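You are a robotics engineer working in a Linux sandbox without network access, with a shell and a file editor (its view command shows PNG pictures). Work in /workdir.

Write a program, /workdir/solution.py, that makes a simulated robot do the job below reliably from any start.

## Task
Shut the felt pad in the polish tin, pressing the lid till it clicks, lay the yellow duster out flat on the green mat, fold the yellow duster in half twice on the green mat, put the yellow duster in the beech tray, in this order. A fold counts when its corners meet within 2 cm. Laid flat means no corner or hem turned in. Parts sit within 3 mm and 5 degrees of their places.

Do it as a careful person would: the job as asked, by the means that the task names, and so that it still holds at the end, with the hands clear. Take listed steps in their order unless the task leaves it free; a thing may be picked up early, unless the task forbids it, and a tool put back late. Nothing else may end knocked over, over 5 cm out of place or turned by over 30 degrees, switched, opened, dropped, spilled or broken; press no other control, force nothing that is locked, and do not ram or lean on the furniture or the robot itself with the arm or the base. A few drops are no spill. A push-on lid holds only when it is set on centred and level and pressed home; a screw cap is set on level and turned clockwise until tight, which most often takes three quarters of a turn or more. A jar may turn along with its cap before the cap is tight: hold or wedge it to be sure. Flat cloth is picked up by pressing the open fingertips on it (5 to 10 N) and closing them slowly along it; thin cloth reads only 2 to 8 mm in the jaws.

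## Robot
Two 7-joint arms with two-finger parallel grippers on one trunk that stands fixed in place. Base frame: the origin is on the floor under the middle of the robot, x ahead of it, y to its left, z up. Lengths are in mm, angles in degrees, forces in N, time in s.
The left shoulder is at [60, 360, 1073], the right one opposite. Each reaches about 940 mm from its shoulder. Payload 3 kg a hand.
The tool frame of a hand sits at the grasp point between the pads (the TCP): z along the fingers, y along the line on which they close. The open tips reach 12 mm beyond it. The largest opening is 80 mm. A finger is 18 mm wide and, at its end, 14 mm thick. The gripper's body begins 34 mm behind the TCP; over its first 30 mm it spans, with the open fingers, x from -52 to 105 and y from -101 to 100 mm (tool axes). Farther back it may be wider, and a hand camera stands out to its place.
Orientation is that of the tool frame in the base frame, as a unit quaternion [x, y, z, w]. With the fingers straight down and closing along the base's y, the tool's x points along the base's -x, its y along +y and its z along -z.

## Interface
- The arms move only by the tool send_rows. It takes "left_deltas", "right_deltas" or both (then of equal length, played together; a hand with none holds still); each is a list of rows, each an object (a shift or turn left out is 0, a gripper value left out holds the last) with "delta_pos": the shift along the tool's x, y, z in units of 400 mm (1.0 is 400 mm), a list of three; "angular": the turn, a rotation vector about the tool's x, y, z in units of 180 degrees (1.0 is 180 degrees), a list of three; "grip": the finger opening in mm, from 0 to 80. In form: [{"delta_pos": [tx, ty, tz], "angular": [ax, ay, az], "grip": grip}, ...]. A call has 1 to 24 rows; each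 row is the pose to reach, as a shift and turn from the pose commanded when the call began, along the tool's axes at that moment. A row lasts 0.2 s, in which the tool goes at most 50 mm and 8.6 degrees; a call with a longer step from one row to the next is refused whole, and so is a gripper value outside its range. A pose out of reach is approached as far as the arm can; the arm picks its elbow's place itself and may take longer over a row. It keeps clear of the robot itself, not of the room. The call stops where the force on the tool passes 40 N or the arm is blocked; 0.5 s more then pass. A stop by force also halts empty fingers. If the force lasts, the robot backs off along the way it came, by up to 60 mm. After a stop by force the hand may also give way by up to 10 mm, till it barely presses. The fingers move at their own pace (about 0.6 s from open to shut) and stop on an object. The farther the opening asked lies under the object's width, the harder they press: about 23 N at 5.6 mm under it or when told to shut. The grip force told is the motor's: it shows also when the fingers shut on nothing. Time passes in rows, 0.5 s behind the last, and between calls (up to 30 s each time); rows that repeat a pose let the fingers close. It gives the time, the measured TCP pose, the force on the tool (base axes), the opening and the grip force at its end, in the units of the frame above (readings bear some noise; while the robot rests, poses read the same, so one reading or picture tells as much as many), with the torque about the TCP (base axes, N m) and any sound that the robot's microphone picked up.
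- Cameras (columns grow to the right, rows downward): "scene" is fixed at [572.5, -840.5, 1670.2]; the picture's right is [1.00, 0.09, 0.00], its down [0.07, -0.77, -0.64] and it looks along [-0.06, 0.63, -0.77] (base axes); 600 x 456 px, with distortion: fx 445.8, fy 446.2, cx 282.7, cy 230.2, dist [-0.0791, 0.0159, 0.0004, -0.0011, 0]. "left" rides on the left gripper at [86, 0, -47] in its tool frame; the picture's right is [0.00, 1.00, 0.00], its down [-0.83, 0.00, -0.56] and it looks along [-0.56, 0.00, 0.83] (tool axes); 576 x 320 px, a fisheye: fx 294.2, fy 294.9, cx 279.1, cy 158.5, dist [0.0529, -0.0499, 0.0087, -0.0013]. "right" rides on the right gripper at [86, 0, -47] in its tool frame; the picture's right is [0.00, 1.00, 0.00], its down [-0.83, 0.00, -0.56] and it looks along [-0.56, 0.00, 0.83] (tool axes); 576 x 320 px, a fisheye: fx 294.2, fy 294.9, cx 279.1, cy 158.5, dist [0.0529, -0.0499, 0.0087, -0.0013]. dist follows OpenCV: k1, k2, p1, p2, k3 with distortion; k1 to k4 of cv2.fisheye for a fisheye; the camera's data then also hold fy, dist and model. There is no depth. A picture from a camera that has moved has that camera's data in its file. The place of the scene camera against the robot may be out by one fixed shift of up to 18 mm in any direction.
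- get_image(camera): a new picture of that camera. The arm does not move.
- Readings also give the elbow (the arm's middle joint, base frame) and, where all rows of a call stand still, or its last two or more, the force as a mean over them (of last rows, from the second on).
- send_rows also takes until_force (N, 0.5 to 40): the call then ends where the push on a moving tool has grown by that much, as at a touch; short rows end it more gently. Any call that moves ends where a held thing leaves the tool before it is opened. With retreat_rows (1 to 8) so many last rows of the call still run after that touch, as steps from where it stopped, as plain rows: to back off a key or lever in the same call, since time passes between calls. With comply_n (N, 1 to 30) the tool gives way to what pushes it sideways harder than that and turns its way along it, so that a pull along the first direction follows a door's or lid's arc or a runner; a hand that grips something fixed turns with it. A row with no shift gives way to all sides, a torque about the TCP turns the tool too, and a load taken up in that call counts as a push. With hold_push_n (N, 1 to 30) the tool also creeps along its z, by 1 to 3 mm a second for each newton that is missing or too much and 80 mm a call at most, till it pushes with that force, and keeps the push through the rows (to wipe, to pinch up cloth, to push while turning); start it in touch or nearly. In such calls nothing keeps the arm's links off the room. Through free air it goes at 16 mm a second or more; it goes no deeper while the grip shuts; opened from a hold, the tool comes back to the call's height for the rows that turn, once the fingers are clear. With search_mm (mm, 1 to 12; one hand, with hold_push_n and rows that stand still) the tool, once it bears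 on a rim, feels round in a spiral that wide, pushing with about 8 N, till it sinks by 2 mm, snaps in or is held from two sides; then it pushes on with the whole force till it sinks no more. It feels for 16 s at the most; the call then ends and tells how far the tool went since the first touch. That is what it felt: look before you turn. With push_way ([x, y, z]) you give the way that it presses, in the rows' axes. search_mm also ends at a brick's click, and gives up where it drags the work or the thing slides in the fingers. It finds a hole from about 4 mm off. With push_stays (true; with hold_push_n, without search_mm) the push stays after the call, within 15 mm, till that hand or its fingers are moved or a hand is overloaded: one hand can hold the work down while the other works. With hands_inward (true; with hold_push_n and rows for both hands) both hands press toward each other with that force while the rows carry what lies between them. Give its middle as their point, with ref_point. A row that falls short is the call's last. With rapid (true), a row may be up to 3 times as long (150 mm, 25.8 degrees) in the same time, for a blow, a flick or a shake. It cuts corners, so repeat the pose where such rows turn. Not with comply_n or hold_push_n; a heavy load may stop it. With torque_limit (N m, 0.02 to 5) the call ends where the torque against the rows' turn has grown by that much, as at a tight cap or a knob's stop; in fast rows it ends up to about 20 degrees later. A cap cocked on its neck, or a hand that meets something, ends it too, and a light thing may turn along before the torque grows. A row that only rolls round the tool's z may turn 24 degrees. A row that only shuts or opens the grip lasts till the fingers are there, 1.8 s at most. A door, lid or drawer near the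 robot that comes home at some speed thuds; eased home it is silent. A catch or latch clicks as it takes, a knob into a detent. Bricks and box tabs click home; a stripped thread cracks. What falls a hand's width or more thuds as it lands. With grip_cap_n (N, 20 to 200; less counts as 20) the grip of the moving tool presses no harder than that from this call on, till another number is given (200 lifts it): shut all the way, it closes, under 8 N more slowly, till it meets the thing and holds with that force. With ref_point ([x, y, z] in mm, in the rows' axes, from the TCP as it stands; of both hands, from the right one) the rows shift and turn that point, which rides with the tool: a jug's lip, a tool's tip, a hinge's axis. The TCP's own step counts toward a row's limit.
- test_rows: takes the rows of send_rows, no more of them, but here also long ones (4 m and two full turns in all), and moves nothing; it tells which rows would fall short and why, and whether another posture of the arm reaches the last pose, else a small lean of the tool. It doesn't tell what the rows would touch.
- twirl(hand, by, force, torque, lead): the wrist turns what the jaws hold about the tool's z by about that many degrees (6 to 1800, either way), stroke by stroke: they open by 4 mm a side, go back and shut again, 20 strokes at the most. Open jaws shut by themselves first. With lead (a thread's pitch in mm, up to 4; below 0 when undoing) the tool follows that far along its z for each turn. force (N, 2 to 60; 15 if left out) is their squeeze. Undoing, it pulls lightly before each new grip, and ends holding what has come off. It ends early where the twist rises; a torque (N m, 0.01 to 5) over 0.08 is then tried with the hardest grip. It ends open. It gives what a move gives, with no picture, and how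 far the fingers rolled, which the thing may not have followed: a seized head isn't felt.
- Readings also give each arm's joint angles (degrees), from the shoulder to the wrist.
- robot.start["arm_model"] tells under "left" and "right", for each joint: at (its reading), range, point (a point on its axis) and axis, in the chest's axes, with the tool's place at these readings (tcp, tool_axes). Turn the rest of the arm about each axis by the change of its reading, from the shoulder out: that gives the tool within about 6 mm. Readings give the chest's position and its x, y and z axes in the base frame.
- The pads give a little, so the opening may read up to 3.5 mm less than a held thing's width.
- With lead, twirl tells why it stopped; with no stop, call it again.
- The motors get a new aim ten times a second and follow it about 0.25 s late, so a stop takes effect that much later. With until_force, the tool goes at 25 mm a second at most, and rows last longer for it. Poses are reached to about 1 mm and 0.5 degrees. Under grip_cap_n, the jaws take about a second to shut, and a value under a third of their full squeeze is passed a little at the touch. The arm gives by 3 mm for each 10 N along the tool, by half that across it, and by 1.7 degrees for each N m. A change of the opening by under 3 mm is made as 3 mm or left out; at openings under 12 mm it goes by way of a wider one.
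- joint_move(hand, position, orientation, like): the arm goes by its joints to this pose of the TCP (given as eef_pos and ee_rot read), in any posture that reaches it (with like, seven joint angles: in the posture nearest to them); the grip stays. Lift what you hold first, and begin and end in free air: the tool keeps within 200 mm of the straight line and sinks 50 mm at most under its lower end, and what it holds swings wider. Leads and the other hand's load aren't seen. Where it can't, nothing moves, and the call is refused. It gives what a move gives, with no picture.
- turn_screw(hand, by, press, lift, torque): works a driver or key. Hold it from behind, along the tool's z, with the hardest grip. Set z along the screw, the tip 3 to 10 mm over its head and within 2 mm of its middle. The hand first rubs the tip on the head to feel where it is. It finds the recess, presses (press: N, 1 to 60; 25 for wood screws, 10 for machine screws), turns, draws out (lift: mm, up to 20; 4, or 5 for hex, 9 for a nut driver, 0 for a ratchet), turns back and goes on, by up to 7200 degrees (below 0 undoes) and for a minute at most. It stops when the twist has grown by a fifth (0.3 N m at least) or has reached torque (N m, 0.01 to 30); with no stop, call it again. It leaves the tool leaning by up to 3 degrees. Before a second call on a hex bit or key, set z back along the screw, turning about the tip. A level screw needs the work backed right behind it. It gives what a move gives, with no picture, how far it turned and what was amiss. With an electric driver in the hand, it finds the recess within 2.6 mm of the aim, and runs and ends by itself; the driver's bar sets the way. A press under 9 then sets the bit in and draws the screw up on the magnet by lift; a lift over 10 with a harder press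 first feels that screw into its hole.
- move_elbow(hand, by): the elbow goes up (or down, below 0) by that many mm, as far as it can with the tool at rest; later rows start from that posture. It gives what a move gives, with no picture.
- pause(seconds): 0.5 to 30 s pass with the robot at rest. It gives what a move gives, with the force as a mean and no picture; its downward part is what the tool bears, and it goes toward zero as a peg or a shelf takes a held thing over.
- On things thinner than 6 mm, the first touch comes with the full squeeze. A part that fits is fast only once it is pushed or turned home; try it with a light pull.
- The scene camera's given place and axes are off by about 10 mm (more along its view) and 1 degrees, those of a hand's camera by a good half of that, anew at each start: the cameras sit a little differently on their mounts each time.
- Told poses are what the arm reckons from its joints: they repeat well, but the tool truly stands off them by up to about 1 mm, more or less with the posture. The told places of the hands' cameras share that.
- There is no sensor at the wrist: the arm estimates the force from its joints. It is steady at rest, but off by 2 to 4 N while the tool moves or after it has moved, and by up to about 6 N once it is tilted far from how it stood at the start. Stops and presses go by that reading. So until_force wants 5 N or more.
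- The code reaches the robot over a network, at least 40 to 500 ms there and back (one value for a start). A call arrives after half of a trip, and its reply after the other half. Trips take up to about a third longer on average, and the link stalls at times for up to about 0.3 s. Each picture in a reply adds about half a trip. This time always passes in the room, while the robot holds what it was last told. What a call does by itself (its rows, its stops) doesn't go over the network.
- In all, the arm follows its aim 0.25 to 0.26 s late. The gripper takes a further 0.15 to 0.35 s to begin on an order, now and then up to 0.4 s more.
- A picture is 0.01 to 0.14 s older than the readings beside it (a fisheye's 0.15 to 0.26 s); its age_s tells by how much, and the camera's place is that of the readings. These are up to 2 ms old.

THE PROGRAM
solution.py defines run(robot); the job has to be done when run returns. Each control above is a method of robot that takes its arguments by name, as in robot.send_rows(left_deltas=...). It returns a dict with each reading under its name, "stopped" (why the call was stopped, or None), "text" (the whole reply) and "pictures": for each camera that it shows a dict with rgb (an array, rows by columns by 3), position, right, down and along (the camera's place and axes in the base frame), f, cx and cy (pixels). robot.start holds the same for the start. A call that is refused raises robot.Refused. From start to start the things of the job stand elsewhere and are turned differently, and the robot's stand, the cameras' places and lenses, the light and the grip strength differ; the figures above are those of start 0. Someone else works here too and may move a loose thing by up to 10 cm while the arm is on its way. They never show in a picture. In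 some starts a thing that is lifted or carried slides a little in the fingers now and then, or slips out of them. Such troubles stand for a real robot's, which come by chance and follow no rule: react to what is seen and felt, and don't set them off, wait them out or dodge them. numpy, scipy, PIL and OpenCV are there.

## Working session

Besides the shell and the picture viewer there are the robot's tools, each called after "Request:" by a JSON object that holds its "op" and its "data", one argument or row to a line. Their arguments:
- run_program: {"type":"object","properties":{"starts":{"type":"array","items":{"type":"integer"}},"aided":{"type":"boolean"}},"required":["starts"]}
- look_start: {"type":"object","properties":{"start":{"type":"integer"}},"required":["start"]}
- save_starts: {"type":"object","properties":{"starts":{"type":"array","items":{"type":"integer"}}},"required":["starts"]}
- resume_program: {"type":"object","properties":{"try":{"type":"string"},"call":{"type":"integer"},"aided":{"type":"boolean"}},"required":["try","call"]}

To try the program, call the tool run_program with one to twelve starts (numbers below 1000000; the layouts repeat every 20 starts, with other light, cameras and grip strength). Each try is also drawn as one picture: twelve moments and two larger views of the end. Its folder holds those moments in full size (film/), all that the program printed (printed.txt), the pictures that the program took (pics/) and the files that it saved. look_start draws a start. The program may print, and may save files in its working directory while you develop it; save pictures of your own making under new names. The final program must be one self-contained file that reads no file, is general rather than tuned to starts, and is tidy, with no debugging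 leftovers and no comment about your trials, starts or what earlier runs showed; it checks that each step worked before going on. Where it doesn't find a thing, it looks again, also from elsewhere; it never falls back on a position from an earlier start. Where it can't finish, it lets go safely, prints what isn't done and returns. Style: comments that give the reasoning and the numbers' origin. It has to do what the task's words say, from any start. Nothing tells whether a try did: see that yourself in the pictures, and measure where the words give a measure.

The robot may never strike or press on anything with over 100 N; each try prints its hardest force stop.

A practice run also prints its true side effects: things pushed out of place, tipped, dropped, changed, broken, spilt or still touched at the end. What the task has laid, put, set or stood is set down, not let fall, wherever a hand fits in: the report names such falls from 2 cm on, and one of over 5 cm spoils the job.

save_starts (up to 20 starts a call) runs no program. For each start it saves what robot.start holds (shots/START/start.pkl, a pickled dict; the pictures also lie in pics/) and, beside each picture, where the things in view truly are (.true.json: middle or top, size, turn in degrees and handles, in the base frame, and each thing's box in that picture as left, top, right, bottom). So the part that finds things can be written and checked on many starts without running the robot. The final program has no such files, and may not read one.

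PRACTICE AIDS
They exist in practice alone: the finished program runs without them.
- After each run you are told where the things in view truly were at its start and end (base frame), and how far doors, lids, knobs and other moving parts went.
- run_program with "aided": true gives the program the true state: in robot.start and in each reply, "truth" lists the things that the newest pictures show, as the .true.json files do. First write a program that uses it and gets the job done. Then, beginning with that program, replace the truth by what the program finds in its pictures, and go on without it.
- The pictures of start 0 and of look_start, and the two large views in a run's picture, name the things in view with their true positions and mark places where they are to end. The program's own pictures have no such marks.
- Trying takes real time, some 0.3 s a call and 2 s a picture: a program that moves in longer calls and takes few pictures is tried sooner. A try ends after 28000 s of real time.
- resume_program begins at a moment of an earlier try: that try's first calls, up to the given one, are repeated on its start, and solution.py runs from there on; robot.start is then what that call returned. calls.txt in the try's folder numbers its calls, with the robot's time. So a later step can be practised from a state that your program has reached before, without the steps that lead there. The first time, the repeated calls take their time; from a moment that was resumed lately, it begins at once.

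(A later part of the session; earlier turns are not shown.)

Request:
{"op": "run_program", "data": {
  "starts": [0,20,40,60,11,31,51,71,7,27,10,30],
  "aided": true
}}

```text
start 0: the program ran to its end; ended at 273 s after 115 calls; force stops 0; side effects: none; picture: runs/017_start0/film.png
truly, at the start (base frame, mm): polish tin middle [829.0, -361.0, 760.0], turned -110.0 degrees; felt pad middle [713.0, -320.0, 749.0], turned -162.0 degrees; red tin lid middle [707.0, -504.0, 748.0], turned 170.0 degrees; yellow duster middle [519.0, 266.0, 761.0], its own corners [[399.0, 205.0, 761.0], [348.0, 266.0, 761.0], [641.0, 329.0, 749.0], [691.0, 262.0, 761.0]], 37% lying open; green mat top [538.0, -50.0, 740.0], turned -90.0 degrees; beech tray top [441.0, -396.0, 746.0], turned -89.0 degrees; polished walnut board middle [527.0, 191.0, 750.0], turned -87.0 degrees; raised ash panel middle [563.0, 435.0, 808.0], turned -90.0 degrees; raised ash panel middle [633.0, 435.0, 808.0], turned -90.0 degrees; beech tray middle [441.0, -396.0, 753.0], turned -89.0 degrees
truly, at the end (base frame, mm): polish tin middle [829.0, -361.0, 760.0], turned -110.0 degrees; felt pad middle [713.0, -320.0, 749.0], turned -162.0 degrees; red tin lid middle [707.0, -504.0, 748.0], turned 170.0 degrees; yellow duster middle [441.0, -384.0, 751.0], its own corners [[515.0, -304.0, 747.0], [514.0, -316.0, 751.0], [516.0, -317.0, 747.0], [499.0, -304.0, 747.0]], 27% lying open; green mat top [538.0, -50.0, 740.0], turned -90.0 degrees; beech tray top [441.0, -396.0, 746.0], turned -89.0 degrees; raised ash panel middle [563.0, 435.0, 808.0], turned -90.0 degrees; raised ash panel middle [633.0, 435.0, 808.0], turned -90.0 degrees; beech tray middle [441.0,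 -396.0, 753.0], turned -89.0 degrees; polished walnut board middle [527.0, 191.0, 750.0], turned -87.0 degrees; oak end rail middle [418.0, 410.0, 750.0], turned -91.0 degrees; oak double grooved rail middle [418.0, 480.0, 750.0], turned -88.0 degrees; oak end rail middle [418.0, 550.0, 750.0], turned -85.0 degrees
variant None 42 12 12 carry 30 795
   fold1 c1-c0 (1, 5) c2-c3 (4, 3)
   f2 [(4.1, 23), (4.8, 23)]
   hang z c1,c0,c3,c2 [766, 766, 762, 763]
   fold2 max 25 c1,c0,c3,c2 [(8, -6), (5, 6), (1, -8), (-13, 8)] 0.26 773.0
   turned max 26 c1,c0,c3,c2 [(8, -6), (5, 6), (0, -8), (-14, 8)] 0.27 767.0
   carry [(2.8, 3)]
   final max 21 c1,c0,c3,c2 [(-6, 3), (6, 4), (6, -12), (-7, 5)] 0.27 775.0

start 20: the program ran to its end; ended at 226 s after 113 calls; force stops 0; side effects: none; picture: runs/017_start20/film.png
truly, at the start (base frame, mm): polish tin middle [829.0, -361.0, 760.0], turned -110.0 degrees; felt pad middle [713.0, -320.0, 749.0], turned -162.0 degrees; red tin lid middle [707.0, -504.0, 748.0], turned 170.0 degrees; yellow duster middle [519.0, 266.0, 761.0], its own corners [[399.0, 205.0, 761.0], [348.0, 266.0, 761.0], [641.0, 329.0, 749.0], [691.0, 262.0, 761.0]], 37% lying open; green mat top [538.0, -50.0, 740.0], turned -90.0 degrees; beech tray top [441.0, -396.0, 746.0], turned -89.0 degrees; beech tray middle [441.0, -396.0, 753.0], turned -89.0 degrees; polished walnut board middle [527.0, 191.0, 750.0], turned -87.0 degrees; raised ash panel middle [563.0, 435.0, 808.0], turned -90.0 degrees; oak end rail middle [418.0, 410.0, 750.0], turned -91.0 degrees
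truly, at the end (base frame, mm): polish tin middle [829.0, -361.0, 760.0], turned -110.0 degrees; felt pad middle [713.0, -320.0, 749.0], turned -162.0 degrees; red tin lid middle [707.0, -504.0, 748.0], turned 170.0 degrees; yellow duster middle [440.0, -385.0, 751.0], its own corners [[512.0, -300.0, 747.0], [518.0, -317.0, 751.0], [503.0, -313.0, 747.0], [495.0, -302.0, 747.0]], 27% lying open; green mat top [538.0, -50.0, 740.0], turned -90.0 degrees; beech tray top [441.0, -396.0, 746.0], turned -89.0 degrees; raised ash panel middle [563.0, 435.0, 808.0], turned -90.0 degrees; raised ash panel middle [633.0, 435.0, 808.0], turned -90.0 degrees; beech tray middle [441.0, -396.0, 753.0], turned -89.0 degrees; polished walnut board middle [527.0, 191.0, 750.0], turned -87.0 degrees; oak end rail middle [418.0, 410.0, 750.0], turned -91.0 degrees; oak double grooved rail middle [418.0, 480.0, 750.0], turned -88.0 degrees; oak end rail middle [418.0, 550.0, 750.0], turned -85.0 degrees
variant None 50 21 15 carry 30 795
   fold1 c1-c0 (-2, 5) c2-c3 (3, 3)
   f2 [(4.3, 8), (4.6, 37)]
   hang z c1,c0,c3,c2 [785, 763, 762, 763]
   fold2 max 32 c1,c0,c3,c2 [(-15, 10), (12, 6), (8, -12), (-4, -4)] 0.28 779.0
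   turned max 28 c1,c0,c3,c2 [(-12, 10), (10, 6), (7, -12), (-5, -5)] 0.28 778.0
   carry [(2.0, 37)]
   final max 27 c1,c0,c3,c2 [(-9, 11), (8, 5), (6, -12), (-5, -4)] 0.27 780.0

start 40: the program ran to its end; ended at 244 s after 117 calls; force stops 0; side effects: none; picture: runs/017_start40/film.png
truly, at the start (base frame, mm): polish tin middle [829.0, -361.0, 760.0], turned -110.0 degrees; felt pad middle [713.0, -320.0, 749.0], turned -162.0 degrees; red tin lid middle [707.0, -504.0, 748.0], turned 170.0 degrees; yellow duster middle [519.0, 266.0, 761.0], its own corners [[399.0, 205.0, 761.0], [348.0, 266.0, 761.0], [641.0, 329.0, 749.0], [691.0, 262.0, 761.0]], 37% lying open; green mat top [538.0, -50.0, 740.0], turned -90.0 degrees; beech tray top [441.0, -396.0, 746.0], turned -89.0 degrees; polished walnut board middle [527.0, 191.0, 750.0], turned -87.0 degrees; beech tray middle [441.0, -396.0, 753.0], turned -89.0 degrees; raised ash panel middle [563.0, 435.0, 808.0], turned -90.0 degrees; oak end rail middle [418.0, 410.0, 750.0], turned -91.0 degrees
truly, at the end (base frame, mm): polish tin middle [829.0, -361.0, 760.0], turned -110.0 degrees; felt pad middle [713.0, -320.0, 749.0], turned -162.0 degrees; red tin lid middle [707.0, -504.0, 748.0], turned 170.0 degrees; yellow duster middle [427.0, -390.0, 752.0], its own corners [[464.0, -287.0, 747.0], [481.0, -314.0, 753.0], [495.0, -314.0, 747.0], [476.0, -299.0, 747.0]], 28% lying open; green mat top [538.0, -50.0, 740.0], turned -90.0 degrees; beech tray top [441.0, -396.0, 746.0], turned -89.0 degrees; raised ash panel middle [563.0, 435.0, 808.0], turned -90.0 degrees; raised ash panel middle [633.0, 435.0, 808.0], turned -90.0 degrees; beech tray middle [441.0,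 -396.0, 753.0], turned -89.0 degrees; polished walnut board middle [527.0, 191.0, 750.0], turned -87.0 degrees; oak end rail middle [418.0, 410.0, 750.0], turned -91.0 degrees; oak double grooved rail middle [418.0, 480.0, 750.0], turned -88.0 degrees; oak end rail middle [418.0, 550.0, 750.0], turned -85.0 degrees
variant None 54 12 13 carry 30 795
   fold1 c1-c0 (0, 5) c2-c3 (5, -2)
   f2 [(4.8, 4), (4.3, 8)]
   hang z c1,c0,c3,c2 [784, 750, 760, 764]
   fold2 max 48 c1,c0,c3,c2 [(-4, 6), (22, -14), (0, -4), (-19, 12)] 0.28 771.0
   turned max 48 c1,c0,c3,c2 [(-4, 5), (23, -11), (1, -4), (-20, 10)] 0.27 770.0
   carry [(2.2, 24)]
   final max 41 c1,c0,c3,c2 [(-11, 2), (17, -15), (5, -3), (-11, 16)] 0.28 779.0

start 60: the program ran to its end; ended at 227 s after 120 calls; force stops 0; side effects: none; picture: runs/017_start60/film.png
truly, at the start (base frame, mm): polish tin middle [829.0, -361.0, 760.0], turned -110.0 degrees; felt pad middle [713.0, -320.0, 749.0], turned -162.0 degrees; red tin lid middle [707.0, -504.0, 748.0], turned 170.0 degrees; yellow duster middle [519.0, 266.0, 761.0], its own corners [[399.0, 205.0, 761.0], [348.0, 266.0, 761.0], [641.0, 329.0, 749.0], [691.0, 262.0, 761.0]], 37% lying open; green mat top [538.0, -50.0, 740.0], turned -90.0 degrees; beech tray top [441.0, -396.0, 746.0], turned -89.0 degrees; polished walnut board middle [527.0, 191.0, 750.0], turned -87.0 degrees; beech tray middle [441.0, -396.0, 753.0], turned -89.0 degrees; raised ash panel middle [563.0, 435.0, 808.0], turned -90.0 degrees; raised ash panel middle [633.0, 435.0, 808.0], turned -90.0 degrees; oak end rail middle [418.0, 410.0, 750.0], turned -91.0 degrees; oak double grooved rail middle [418.0, 480.0, 750.0], turned -88.0 degrees
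truly, at the end (base frame, mm): polish tin middle [829.0, -361.0, 760.0], turned -110.0 degrees; felt pad middle [713.0, -320.0, 749.0], turned -162.0 degrees; red tin lid middle [707.0, -504.0, 748.0], turned 170.0 degrees; yellow duster middle [435.0, -386.0, 752.0], its own corners [[495.0, -297.0, 748.0], [501.0, -313.0, 753.0], [511.0, -317.0, 747.0], [498.0, -312.0, 748.0]], 27% lying open; green mat top [538.0, -50.0, 740.0], turned -90.0 degrees; beech tray top [441.0, -396.0, 746.0], turned -89.0 degrees; raised ash panel middle [563.0, 435.0, 808.0], turned -90.0 degrees; raised ash panel middle [633.0, 435.0, 808.0], turned -90.0 degrees; beech tray middle [441.0, -396.0, 753.0], turned -89.0 degrees; polished walnut board middle [527.0, 191.0, 750.0], turned -87.0 degrees; oak end rail middle [418.0, 410.0, 750.0], turned -91.0 degrees; oak double grooved rail middle [418.0, 480.0, 750.0], turned -88.0 degrees; oak end rail middle [418.0, 550.0, 750.0], turned -85.0 degrees
variant 10 50 21 15 carry 30 795
   fold1 c1-c0 (-1, 4) c2-c3 (3, 2)
   f2 [(5.1, 7), (4.9, 29)]
   hang z c1,c0,c3,c2 [783, 782, 799, 800]
   fold2 max 38 c1,c0,c3,c2 [(15, -6), (12, -3), (-7, -3), (-20, 11)] 0.27 775.0
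   turned max 39 c1,c0,c3,c2 [(15, -7), (12, -5), (-7, -2), (-19, 14)] 0.27 777.0
   carry [(3.0, 4)]
   final max 25 c1,c0,c3,c2 [(-3, 0), (13, -6), (-2, -3), (-7, 10)] 0.27 781.0

start 11: the program ran to its end; ended at 271 s after 117 calls; force stops 0; side effects: none; picture: runs/017_start11/film.png
truly, at the start (base frame, mm): polish tin middle [725.0, -276.0, 760.0], turned 112.0 degrees; felt pad middle [642.0, -276.0, 749.0], turned 106.0 degrees; red tin lid middle [712.0, -372.0, 748.0], turned -146.0 degrees; yellow duster middle [521.0, 235.0, 763.0], its own corners [[398.0, 184.0, 753.0], [355.0, 250.0, 741.0], [648.0, 290.0, 773.0], [692.0, 215.0, 761.0]], 37% lying open; green mat top [538.0, -50.0, 740.0], turned -90.0 degrees; beech tray top [448.0, -391.0, 746.0], turned -90.0 degrees; polished walnut board middle [597.0, 223.0, 750.0], turned -93.0 degrees; raised ash panel middle [563.0, 435.0, 808.0], turned -90.0 degrees; raised ash panel middle [633.0, 435.0, 808.0], turned -90.0 degrees; beech tray middle [448.0, -391.0, 753.0], turned -90.0 degrees; oak end rail middle [418.0, 410.0, 750.0], turned -91.0 degrees; oak double grooved rail middle [418.0, 480.0, 750.0], turned -88.0 degrees
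truly, at the end (base frame, mm): polish tin middle [725.0, -276.0, 760.0], turned 112.0 degrees; felt pad middle [642.0, -276.0, 749.0], turned 106.0 degrees; red tin lid middle [712.0, -372.0, 748.0], turned -146.0 degrees; yellow duster middle [446.0, -376.0, 751.0], its own corners [[509.0, -280.0, 759.0], [525.0, -316.0, 749.0], [526.0, -319.0, 747.0], [508.0, -310.0, 747.0]], 29% lying open; green mat top [538.0, -50.0, 740.0], turned -90.0 degrees; beech tray top [448.0, -391.0, 746.0], turned -90.0 degrees; raised ash panel middle [563.0, 435.0, 808.0], turned -90.0 degrees; raised ash panel middle [633.0, 435.0, 808.0], turned -90.0 degrees; beech tray middle [448.0, -391.0, 753.0], turned -90.0 degrees; oak end rail middle [418.0, 410.0, 750.0], turned -91.0 degrees; polished walnut board middle [597.0, 223.0, 750.0], turned -93.0 degrees; oak double grooved rail middle [418.0, 480.0, 750.0], turned -88.0 degrees; oak end rail middle [418.0, 550.0, 750.0], turned -85.0 degrees
variant None 42 12 12 carry 30 812
   fold1 c1-c0 (-1, 4) c2-c3 (4, 4)
   f2 [(3.8, 6), (2.7, 23)]
   hang z c1,c0,c3,c2 [764, 741, 764, 764]
   fold2 max 53 c1,c0,c3,c2 [(0, 0), (30, -8), (-10, -5), (-20, 13)] 0.29 769.0
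   turned max 53 c1,c0,c3,c2 [(0, 0), (30, -6), (-10, -6), (-21, 11)] 0.3 768.0
   carry [(1.9, 35)]
   final max 44 c1,c0,c3,c2 [(-10, 8), (26, -8), (-4, -9), (-13, 9)] 0.29 774.0

start 31: the program ran to its end; ended at 220 s after 115 calls; force stops 0; side effects: none; picture: runs/017_start31/film.png
truly, at the start (base frame, mm): polish tin middle [725.0, -276.0, 760.0], turned 112.0 degrees; felt pad middle [642.0, -276.0, 749.0], turned 106.0 degrees; red tin lid middle [712.0, -372.0, 748.0], turned -146.0 degrees; yellow duster middle [521.0, 235.0, 763.0], its own corners [[398.0, 184.0, 753.0], [355.0, 250.0, 741.0], [648.0, 290.0, 773.0], [692.0, 215.0, 761.0]], 37% lying open; green mat top [538.0, -50.0, 740.0], turned -90.0 degrees; beech tray top [448.0, -391.0, 746.0], turned -90.0 degrees; beech tray middle [448.0, -391.0, 753.0], turned -90.0 degrees; polished walnut board middle [597.0, 223.0, 750.0], turned -93.0 degrees; raised ash panel middle [563.0, 435.0, 808.0], turned -90.0 degrees; raised ash panel middle [633.0, 435.0, 808.0], turned -90.0 degrees; oak end rail middle [418.0, 410.0, 750.0], turned -91.0 degrees
truly, at the end (base frame, mm): polish tin middle [725.0, -276.0, 760.0], turned 112.0 degrees; felt pad middle [642.0, -276.0, 749.0], turned 106.0 degrees; red tin lid middle [712.0, -372.0, 748.0], turned -146.0 degrees; yellow duster middle [448.0, -382.0, 752.0], its own corners [[520.0, -303.0, 750.0], [530.0, -318.0, 751.0], [521.0, -315.0, 747.0], [511.0, -308.0, 748.0]], 27% lying open; green mat top [538.0, -50.0, 740.0], turned -90.0 degrees; beech tray top [448.0, -391.0, 746.0], turned -90.0 degrees; raised ash panel middle [563.0, 435.0, 808.0], turned -90.0 degrees; raised ash panel middle [633.0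, 435.0, 808.0], turned -90.0 degrees; beech tray middle [448.0, -391.0, 753.0], turned -90.0 degrees; oak end rail middle [418.0, 410.0, 750.0], turned -91.0 degrees; polished walnut board middle [597.0, 223.0, 750.0], turned -93.0 degrees; oak double grooved rail middle [418.0, 480.0, 750.0], turned -88.0 degrees; oak end rail middle [418.0, 550.0, 750.0], turned -85.0 degrees
variant None 50 21 15 carry 30 812
   fold1 c1-c0 (-3, 4) c2-c3 (4, 2)
   f2 [(4.2, 14), (4.6, 38)]
   hang z c1,c0,c3,c2 [769, 762, 764, 765]
   fold2 max 15 c1,c0,c3,c2 [(5, 1), (6, 1), (-1, -8), (-9, 5)] 0.24 785.0
   turned max 15 c1,c0,c3,c2 [(4, 2), (5, 2), (0, -8), (-9, 4)] 0.25 783.0
   carry [(2.0, 38)]
   final max 21 c1,c0,c3,c2 [(-7, 10), (8, 0), (3, -10), (-4, 0)] 0.27 788.0

start 51: the program ran to its end; ended at 240 s after 111 calls; force stops 0; side effects: none; picture: runs/017_start51/film.png
truly, at the start (base frame, mm): polish tin middle [725.0, -277.0, 760.0], turned 112.0 degrees; felt pad middle [642.0, -276.0, 749.0], turned 106.0 degrees; red tin lid middle [711.0, -372.0, 748.0], turned -146.0 degrees; yellow duster middle [521.0, 235.0, 763.0], its own corners [[398.0, 184.0, 753.0], [355.0, 249.0, 741.0], [648.0, 290.0, 773.0], [692.0, 214.0, 761.0]], 37% lying open; green mat top [538.0, -50.0, 740.0], turned -90.0 degrees; beech tray top [448.0, -391.0, 746.0], turned -90.0 degrees; beech tray middle [448.0, -391.0, 753.0], turned -90.0 degrees; polished walnut board middle [598.0, 223.0, 750.0], turned -93.0 degrees; raised ash panel middle [633.0, 435.0, 808.0], turned -90.0 degrees; raised ash panel middle [563.0, 435.0, 808.0], turned -90.0 degrees; oak end rail middle [418.0, 410.0, 750.0], turned -91.0 degrees
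truly, at the end (base frame, mm): polish tin middle [725.0, -277.0, 760.0], turned 112.0 degrees; felt pad middle [642.0, -276.0, 749.0], turned 106.0 degrees; red tin lid middle [711.0, -372.0, 748.0], turned -146.0 degrees; yellow duster middle [443.0, -378.0, 752.0], its own corners [[498.0, -280.0, 759.0], [525.0, -314.0, 747.0], [518.0, -314.0, 747.0], [499.0, -300.0, 747.0]], 29% lying open; green mat top [538.0, -50.0, 740.0], turned -90.0 degrees; beech tray top [448.0, -391.0, 746.0], turned -90.0 degrees; raised ash panel middle [563.0, 435.0, 808.0], turned -90.0 degrees; raised ash panel middle [633.0, 435.0, 808.0], turned -90.0 degrees; beech tray middle [448.0, -391.0, 753.0], turned -90.0 degrees; oak end rail middle [418.0, 410.0, 750.0], turned -91.0 degrees; polished walnut board middle [598.0, 223.0, 750.0], turned -93.0 degrees; oak double grooved rail middle [418.0, 480.0, 750.0], turned -88.0 degrees; oak end rail middle [418.0, 550.0, 750.0], turned -85.0 degrees
variant None 54 12 13 carry 30 812
   fold1 c1-c0 (-2, 5) c2-c3 (3, 2)
   f2 [(4.8, 5), (4.2, 8)]
   hang z c1,c0,c3,c2 [781, 749, 762, 766]
   fold2 max 41 c1,c0,c3,c2 [(0, 8), (18, -8), (0, -10), (-18, 10)] 0.28 768.0
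   turned max 40 c1,c0,c3,c2 [(0, 8), (18, -6), (1, -10), (-20, 7)] 0.27 768.0
   carry [(1.9, 37)]
   final max 45 c1,c0,c3,c2 [(-12, 15), (22, -12), (2, -11), (-12, 8)] 0.29 772.0

start 71: the program ran to its end; ended at 247 s after 127 calls; force stops 0; side effects: none; picture: runs/017_start71/film.png
truly, at the start (base frame, mm): polish tin middle [725.0, -276.0, 760.0], turned 112.0 degrees; felt pad middle [642.0, -276.0, 749.0], turned 106.0 degrees; red tin lid middle [712.0, -372.0, 748.0], turned -146.0 degrees; yellow duster middle [521.0, 235.0, 763.0], its own corners [[398.0, 184.0, 753.0], [355.0, 250.0, 741.0], [648.0, 290.0, 773.0], [692.0, 215.0, 761.0]], 37% lying open; green mat top [538.0, -50.0, 740.0], turned -90.0 degrees; beech tray top [448.0, -391.0, 746.0], turned -90.0 degrees; polished walnut board middle [597.0, 223.0, 750.0], turned -93.0 degrees; beech tray middle [448.0, -391.0, 753.0], turned -90.0 degrees; raised ash panel middle [633.0, 435.0, 808.0], turned -90.0 degrees; raised ash panel middle [563.0, 435.0, 808.0], turned -90.0 degrees
truly, at the end (base frame, mm): polish tin middle [725.0, -276.0, 760.0], turned 112.0 degrees; felt pad middle [642.0, -276.0, 749.0], turned 106.0 degrees; red tin lid middle [712.0, -372.0, 748.0], turned -146.0 degrees; yellow duster middle [446.0, -383.0, 752.0], its own corners [[532.0, -310.0, 747.0], [539.0, -324.0, 748.0], [511.0, -312.0, 748.0], [505.0, -310.0, 748.0]], 28% lying open; green mat top [538.0, -50.0, 740.0], turned -90.0 degrees; beech tray top [448.0, -391.0, 746.0], turned -90.0 degrees; raised ash panel middle [563.0, 435.0, 808.0], turned -90.0 degrees; raised ash panel middle [633.0, 435.0, 808.0], turned -90.0 degrees; beech tray middle [448.0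, -391.0, 753.0], turned -90.0 degrees; oak end rail middle [418.0, 410.0, 750.0], turned -91.0 degrees; polished walnut board middle [597.0, 223.0, 750.0], turned -93.0 degrees; oak double grooved rail middle [418.0, 480.0, 750.0], turned -88.0 degrees; oak end rail middle [418.0, 550.0, 750.0], turned -85.0 degrees
variant 10 50 21 15 carry 30 812
   fold1 c1-c0 (-2, 4) c2-c3 (3, 5)
   f2 [(4.5, 13), (4.2, 41)]
   hang z c1,c0,c3,c2 [801, 789, 781, 784]
   fold2 max 37 c1,c0,c3,c2 [(-9, 18), (-2, 14), (7, -16), (3, -15)] 0.24 778.0
   turned max 35 c1,c0,c3,c2 [(-4, 18), (1, 13), (3, -17), (0, -15)] 0.25 776.0
   carry [(2.2, 8)]
   final max 36 c1,c0,c3,c2 [(-10, 17), (4, 10), (4, -17), (2, -11)] 0.28 782.0

start 7: the program ran to its end; ended at 242 s after 122 calls; force stops 0; side effects: none; picture: runs/017_start7/film.png
truly, at the start (base frame, mm): polish tin middle [642.0, -272.0, 760.0], turned -67.0 degrees; felt pad middle [783.0, -170.0, 749.0], turned 77.0 degrees; red tin lid middle [829.0, -428.0, 748.0], turned -153.0 degrees; yellow duster middle [524.0, 241.0, 765.0], its own corners [[401.0, 184.0, 761.0], [354.0, 247.0, 759.0], [649.0, 301.0, 774.0], [696.0, 228.0, 761.0]], 37% lying open; green mat top [538.0, -50.0, 740.0], turned -90.0 degrees; beech tray top [449.0, -333.0, 746.0], turned -82.0 degrees; polished walnut board middle [555.0, 231.0, 750.0], turned -93.0 degrees; raised ash panel middle [563.0, 435.0, 808.0], turned -90.0 degrees; raised ash panel middle [633.0, 435.0, 808.0], turned -90.0 degrees; oak end rail middle [418.0, 410.0, 750.0], turned -91.0 degrees
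truly, at the end (base frame, mm): polish tin middle [642.0, -272.0, 760.0], turned -67.0 degrees; felt pad middle [783.0, -170.0, 749.0], turned 77.0 degrees; red tin lid middle [829.0, -428.0, 748.0], turned -153.0 degrees; yellow duster middle [438.0, -322.0, 751.0], its own corners [[489.0, -227.0, 747.0], [518.0, -257.0, 748.0], [512.0, -255.0, 747.0], [492.0, -242.0, 747.0]], 28% lying open; green mat top [538.0, -50.0, 740.0], turned -90.0 degrees; beech tray top [450.0, -338.0, 746.0], turned -90.0 degrees; raised ash panel middle [563.0, 435.0, 808.0], turned -90.0 degrees; raised ash panel middle [633.0, 435.0, 808.0], turned -90.0 degrees; beech tray middle [450.0, -338.0, 753.0], turned -90.0 degrees; polished walnut board middle [555.0, 231.0, 750.0], turned -93.0 degrees; oak end rail middle [418.0, 410.0, 750.0], turned -91.0 degrees; oak double grooved rail middle [418.0, 480.0, 750.0], turned -88.0 degrees; oak end rail middle [418.0, 550.0, 750.0], turned -85.0 degrees
variant None 42 12 12 carry 24 795
   fold1 c1-c0 (-2, 7) c2-c3 (6, 6)
   f2 [(4.2, 12), (3.9, 13)]
   hang z c1,c0,c3,c2 [781, 748, 764, 766]
   fold2 max 44 c1,c0,c3,c2 [(-8, 13), (23, -13), (0, -11), (-15, 10)] 0.28 777.0
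   turned max 44 c1,c0,c3,c2 [(-9, 12), (24, -9), (1, -10), (-17, 8)] 0.28 774.0
   carry [(1.8, 36)]
   final max 41 c1,c0,c3,c2 [(-12, 15), (18, -14), (3, -11), (-10, 9)] 0.28 775.0

start 27: the program ran to its end; ended at 233 s after 120 calls; force stops 0; side effects: none; picture: runs/017_start27/film.png
truly, at the start (base frame, mm): polish tin middle [642.0, -272.0, 760.0], turned -67.0 degrees; felt pad middle [783.0, -171.0, 749.0], turned 77.0 degrees; red tin lid middle [829.0, -429.0, 748.0], turned -153.0 degrees; yellow duster middle [524.0, 240.0, 765.0], its own corners [[401.0, 184.0, 761.0], [354.0, 247.0, 759.0], [649.0, 301.0, 774.0], [696.0, 228.0, 761.0]], 37% lying open; green mat top [538.0, -50.0, 740.0], turned -90.0 degrees; beech tray top [449.0, -334.0, 746.0], turned -82.0 degrees; polished walnut board middle [555.0, 231.0, 750.0], turned -93.0 degrees; beech tray middle [449.0, -334.0, 753.0], turned -82.0 degrees; raised ash panel middle [563.0, 435.0, 808.0], turned -90.0 degrees; raised ash panel middle [633.0, 435.0, 808.0], turned -90.0 degrees; oak end rail middle [418.0, 410.0, 750.0], turned -91.0 degrees
truly, at the end (base frame, mm): polish tin middle [642.0, -272.0, 760.0], turned -67.0 degrees; felt pad middle [783.0, -171.0, 749.0], turned 77.0 degrees; red tin lid middle [829.0, -429.0, 748.0], turned -153.0 degrees; yellow duster middle [447.0, -320.0, 751.0], its own corners [[523.0, -240.0, 747.0], [526.0, -251.0, 751.0], [512.0, -247.0, 747.0], [502.0, -243.0, 748.0]], 28% lying open; green mat top [538.0, -50.0, 740.0], turned -90.0 degrees; beech tray top [450.0, -336.0, 746.0], turned -90.0 degrees; raised ash panel middle [563.0, 435.0, 808.0], turned -90.0 degrees; raised ash panel middle [633.0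, 435.0, 808.0], turned -90.0 degrees; beech tray middle [450.0, -336.0, 753.0], turned -90.0 degrees; polished walnut board middle [555.0, 231.0, 750.0], turned -93.0 degrees; oak end rail middle [418.0, 410.0, 750.0], turned -91.0 degrees; oak double grooved rail middle [418.0, 480.0, 750.0], turned -88.0 degrees; oak end rail middle [418.0, 550.0, 750.0], turned -85.0 degrees
variant None 50 21 15 carry 24 795
   fold1 c1-c0 (-2, 7) c2-c3 (5, 3)
   f2 [(3.2, 14), (4.2, 40)]
   hang z c1,c0,c3,c2 [772, 764, 765, 766]
   fold2 max 24 c1,c0,c3,c2 [(1, 10), (3, 9), (2, -14), (-7, -5)] 0.27 778.0
   turned max 24 c1,c0,c3,c2 [(2, 10), (4, 8), (1, -14), (-8, -4)] 0.27 775.0
   carry [(2.0, 8)]
   final max 25 c1,c0,c3,c2 [(-6, 10), (5, 7), (2, -14), (-2, -4)] 0.28 773.0

start 10: the program ran to its end; ended at 262 s after 124 calls; force stops 0; side effects: none; picture: runs/017_start10/film.png
truly, at the start (base frame, mm): polish tin middle [582.0, -373.0, 760.0], turned -51.0 degrees; felt pad middle [704.0, -296.0, 749.0], turned -123.0 degrees; red tin lid middle [755.0, -384.0, 748.0], turned 90.0 degrees; yellow duster middle [467.0, 292.0, 764.0], its own corners [[344.0, 233.0, 761.0], [297.0, 298.0, 759.0], [591.0, 354.0, 770.0], [639.0, 281.0, 761.0]], 37% lying open; green mat top [488.0, 0.0, 740.0], turned -90.0 degrees; beech tray top [407.0, -306.0, 746.0], turned -89.0 degrees; beech tray middle [407.0, -306.0, 753.0], turned -89.0 degrees; polished walnut board middle [490.0, 244.0, 750.0], turned -93.0 degrees; raised ash panel middle [583.0, 485.0, 808.0], turned -90.0 degrees; raised ash panel middle [513.0, 485.0, 808.0], turned -90.0 degrees
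truly, at the end (base frame, mm): polish tin middle [582.0, -373.0, 760.0], turned -51.0 degrees; felt pad middle [704.0, -296.0, 749.0], turned -123.0 degrees; red tin lid middle [755.0, -384.0, 748.0], turned 90.0 degrees; yellow duster middle [400.0, -318.0, 752.0], its own corners [[458.0, -220.0, 747.0], [472.0, -252.0, 753.0], [481.0, -260.0, 747.0], [471.0, -253.0, 749.0]], 27% lying open; green mat top [488.0, 0.0, 740.0], turned -90.0 degrees; beech tray top [407.0, -325.0, 746.0], turned -90.0 degrees; raised ash panel middle [513.0, 485.0, 808.0], turned -90.0 degrees; raised ash panel middle [583.0, 485.0, 808.0], turned -90.0 degrees; beech tray middle [407.0, -325.0, 753.0], turned -90.0 degrees; polished walnut board middle [490.0, 244.0, 750.0], turned -93.0 degrees; oak end rail middle [368.0, 460.0, 750.0], turned -91.0 degrees; oak double grooved rail middle [368.0, 530.0, 750.0], turned -88.0 degrees; oak end rail middle [368.0, 600.0, 750.0], turned -85.0 degrees
variant None 54 12 13 carry 24 795
   fold1 c1-c0 (-1, 5) c2-c3 (5, 3)
   f2 [(4.5, 6), (4.8, 4)]
   hang z c1,c0,c3,c2 [776, 748, 764, 764]
   fold2 max 49 c1,c0,c3,c2 [(1, -4), (25, -10), (-7, 1), (-18, 14)] 0.27 777.0
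   turned max 48 c1,c0,c3,c2 [(1, -4), (25, -10), (-7, 0), (-18, 13)] 0.28 775.0
   carry [(2.1, 25)]
   final max 46 c1,c0,c3,c2 [(-6, 1), (26, -12), (-7, 0), (-14, 10)] 0.27 782.0

start 30: the program ran to its end; ended at 247 s after 124 calls; force stops 0; side effects: none; picture: runs/017_start30/film.png
truly, at the start (base frame, mm): polish tin middle [582.0, -373.0, 760.0], turned -51.0 degrees; felt pad middle [704.0, -296.0, 749.0], turned -123.0 degrees; red tin lid middle [756.0, -383.0, 748.0], turned 90.0 degrees; yellow duster middle [467.0, 292.0, 764.0], its own corners [[344.0, 233.0, 761.0], [296.0, 299.0, 759.0], [591.0, 354.0, 770.0], [639.0, 282.0, 761.0]], 37% lying open; green mat top [488.0, 0.0, 740.0], turned -90.0 degrees; beech tray top [407.0, -306.0, 746.0], turned -89.0 degrees; beech tray middle [407.0, -306.0, 753.0], turned -89.0 degrees; polished walnut board middle [490.0, 244.0, 750.0], turned -93.0 degrees
truly, at the end (base frame, mm): polish tin middle [582.0, -373.0, 760.0], turned -51.0 degrees; felt pad middle [704.0, -296.0, 749.0], turned -123.0 degrees; red tin lid middle [756.0, -383.0, 748.0], turned 90.0 degrees; yellow duster middle [408.0, -317.0, 750.0], its own corners [[488.0, -243.0, 747.0], [501.0, -278.0, 747.0], [472.0, -235.0, 747.0], [449.0, -214.0, 747.0]], 31% lying open; green mat top [488.0, 0.0, 740.0], turned -90.0 degrees; beech tray top [407.0, -323.0, 746.0], turned -90.0 degrees; raised ash panel middle [513.0, 485.0, 808.0], turned -90.0 degrees; raised ash panel middle [583.0, 485.0, 808.0], turned -90.0 degrees; beech tray middle [407.0, -323.0, 753.0], turned -90.0 degrees; polished walnut board middle [490.0, 244.0, 750.0], turned -93.0 degrees; oak end rail middle [368.0,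 460.0, 750.0], turned -91.0 degrees; oak double grooved rail middle [368.0, 530.0, 750.0], turned -88.0 degrees; oak end rail middle [368.0, 600.0, 750.0], turned -85.0 degrees
variant 10 50 21 15 carry 24 795
   fold1 c1-c0 (-3, 3) c2-c3 (6, 3)
   f2 [(3.7, 8), (4.4, 21)]
   hang z c1,c0,c3,c2 [800, 782, 748, 765]
   fold2 max 62 c1,c0,c3,c2 [(-20, 18), (-6, 16), (24, -26), (2, -8)] 0.3 769.0
   turned max 63 c1,c0,c3,c2 [(-19, 19), (-6, 16), (24, -28), (2, -8)] 0.3 769.0
   carry [(1.8, 30)]
   final max 82 c1,c0,c3,c2 [(-36, 23), (-1, 10), (28, -28), (8, -5)] 0.31 771.0
```

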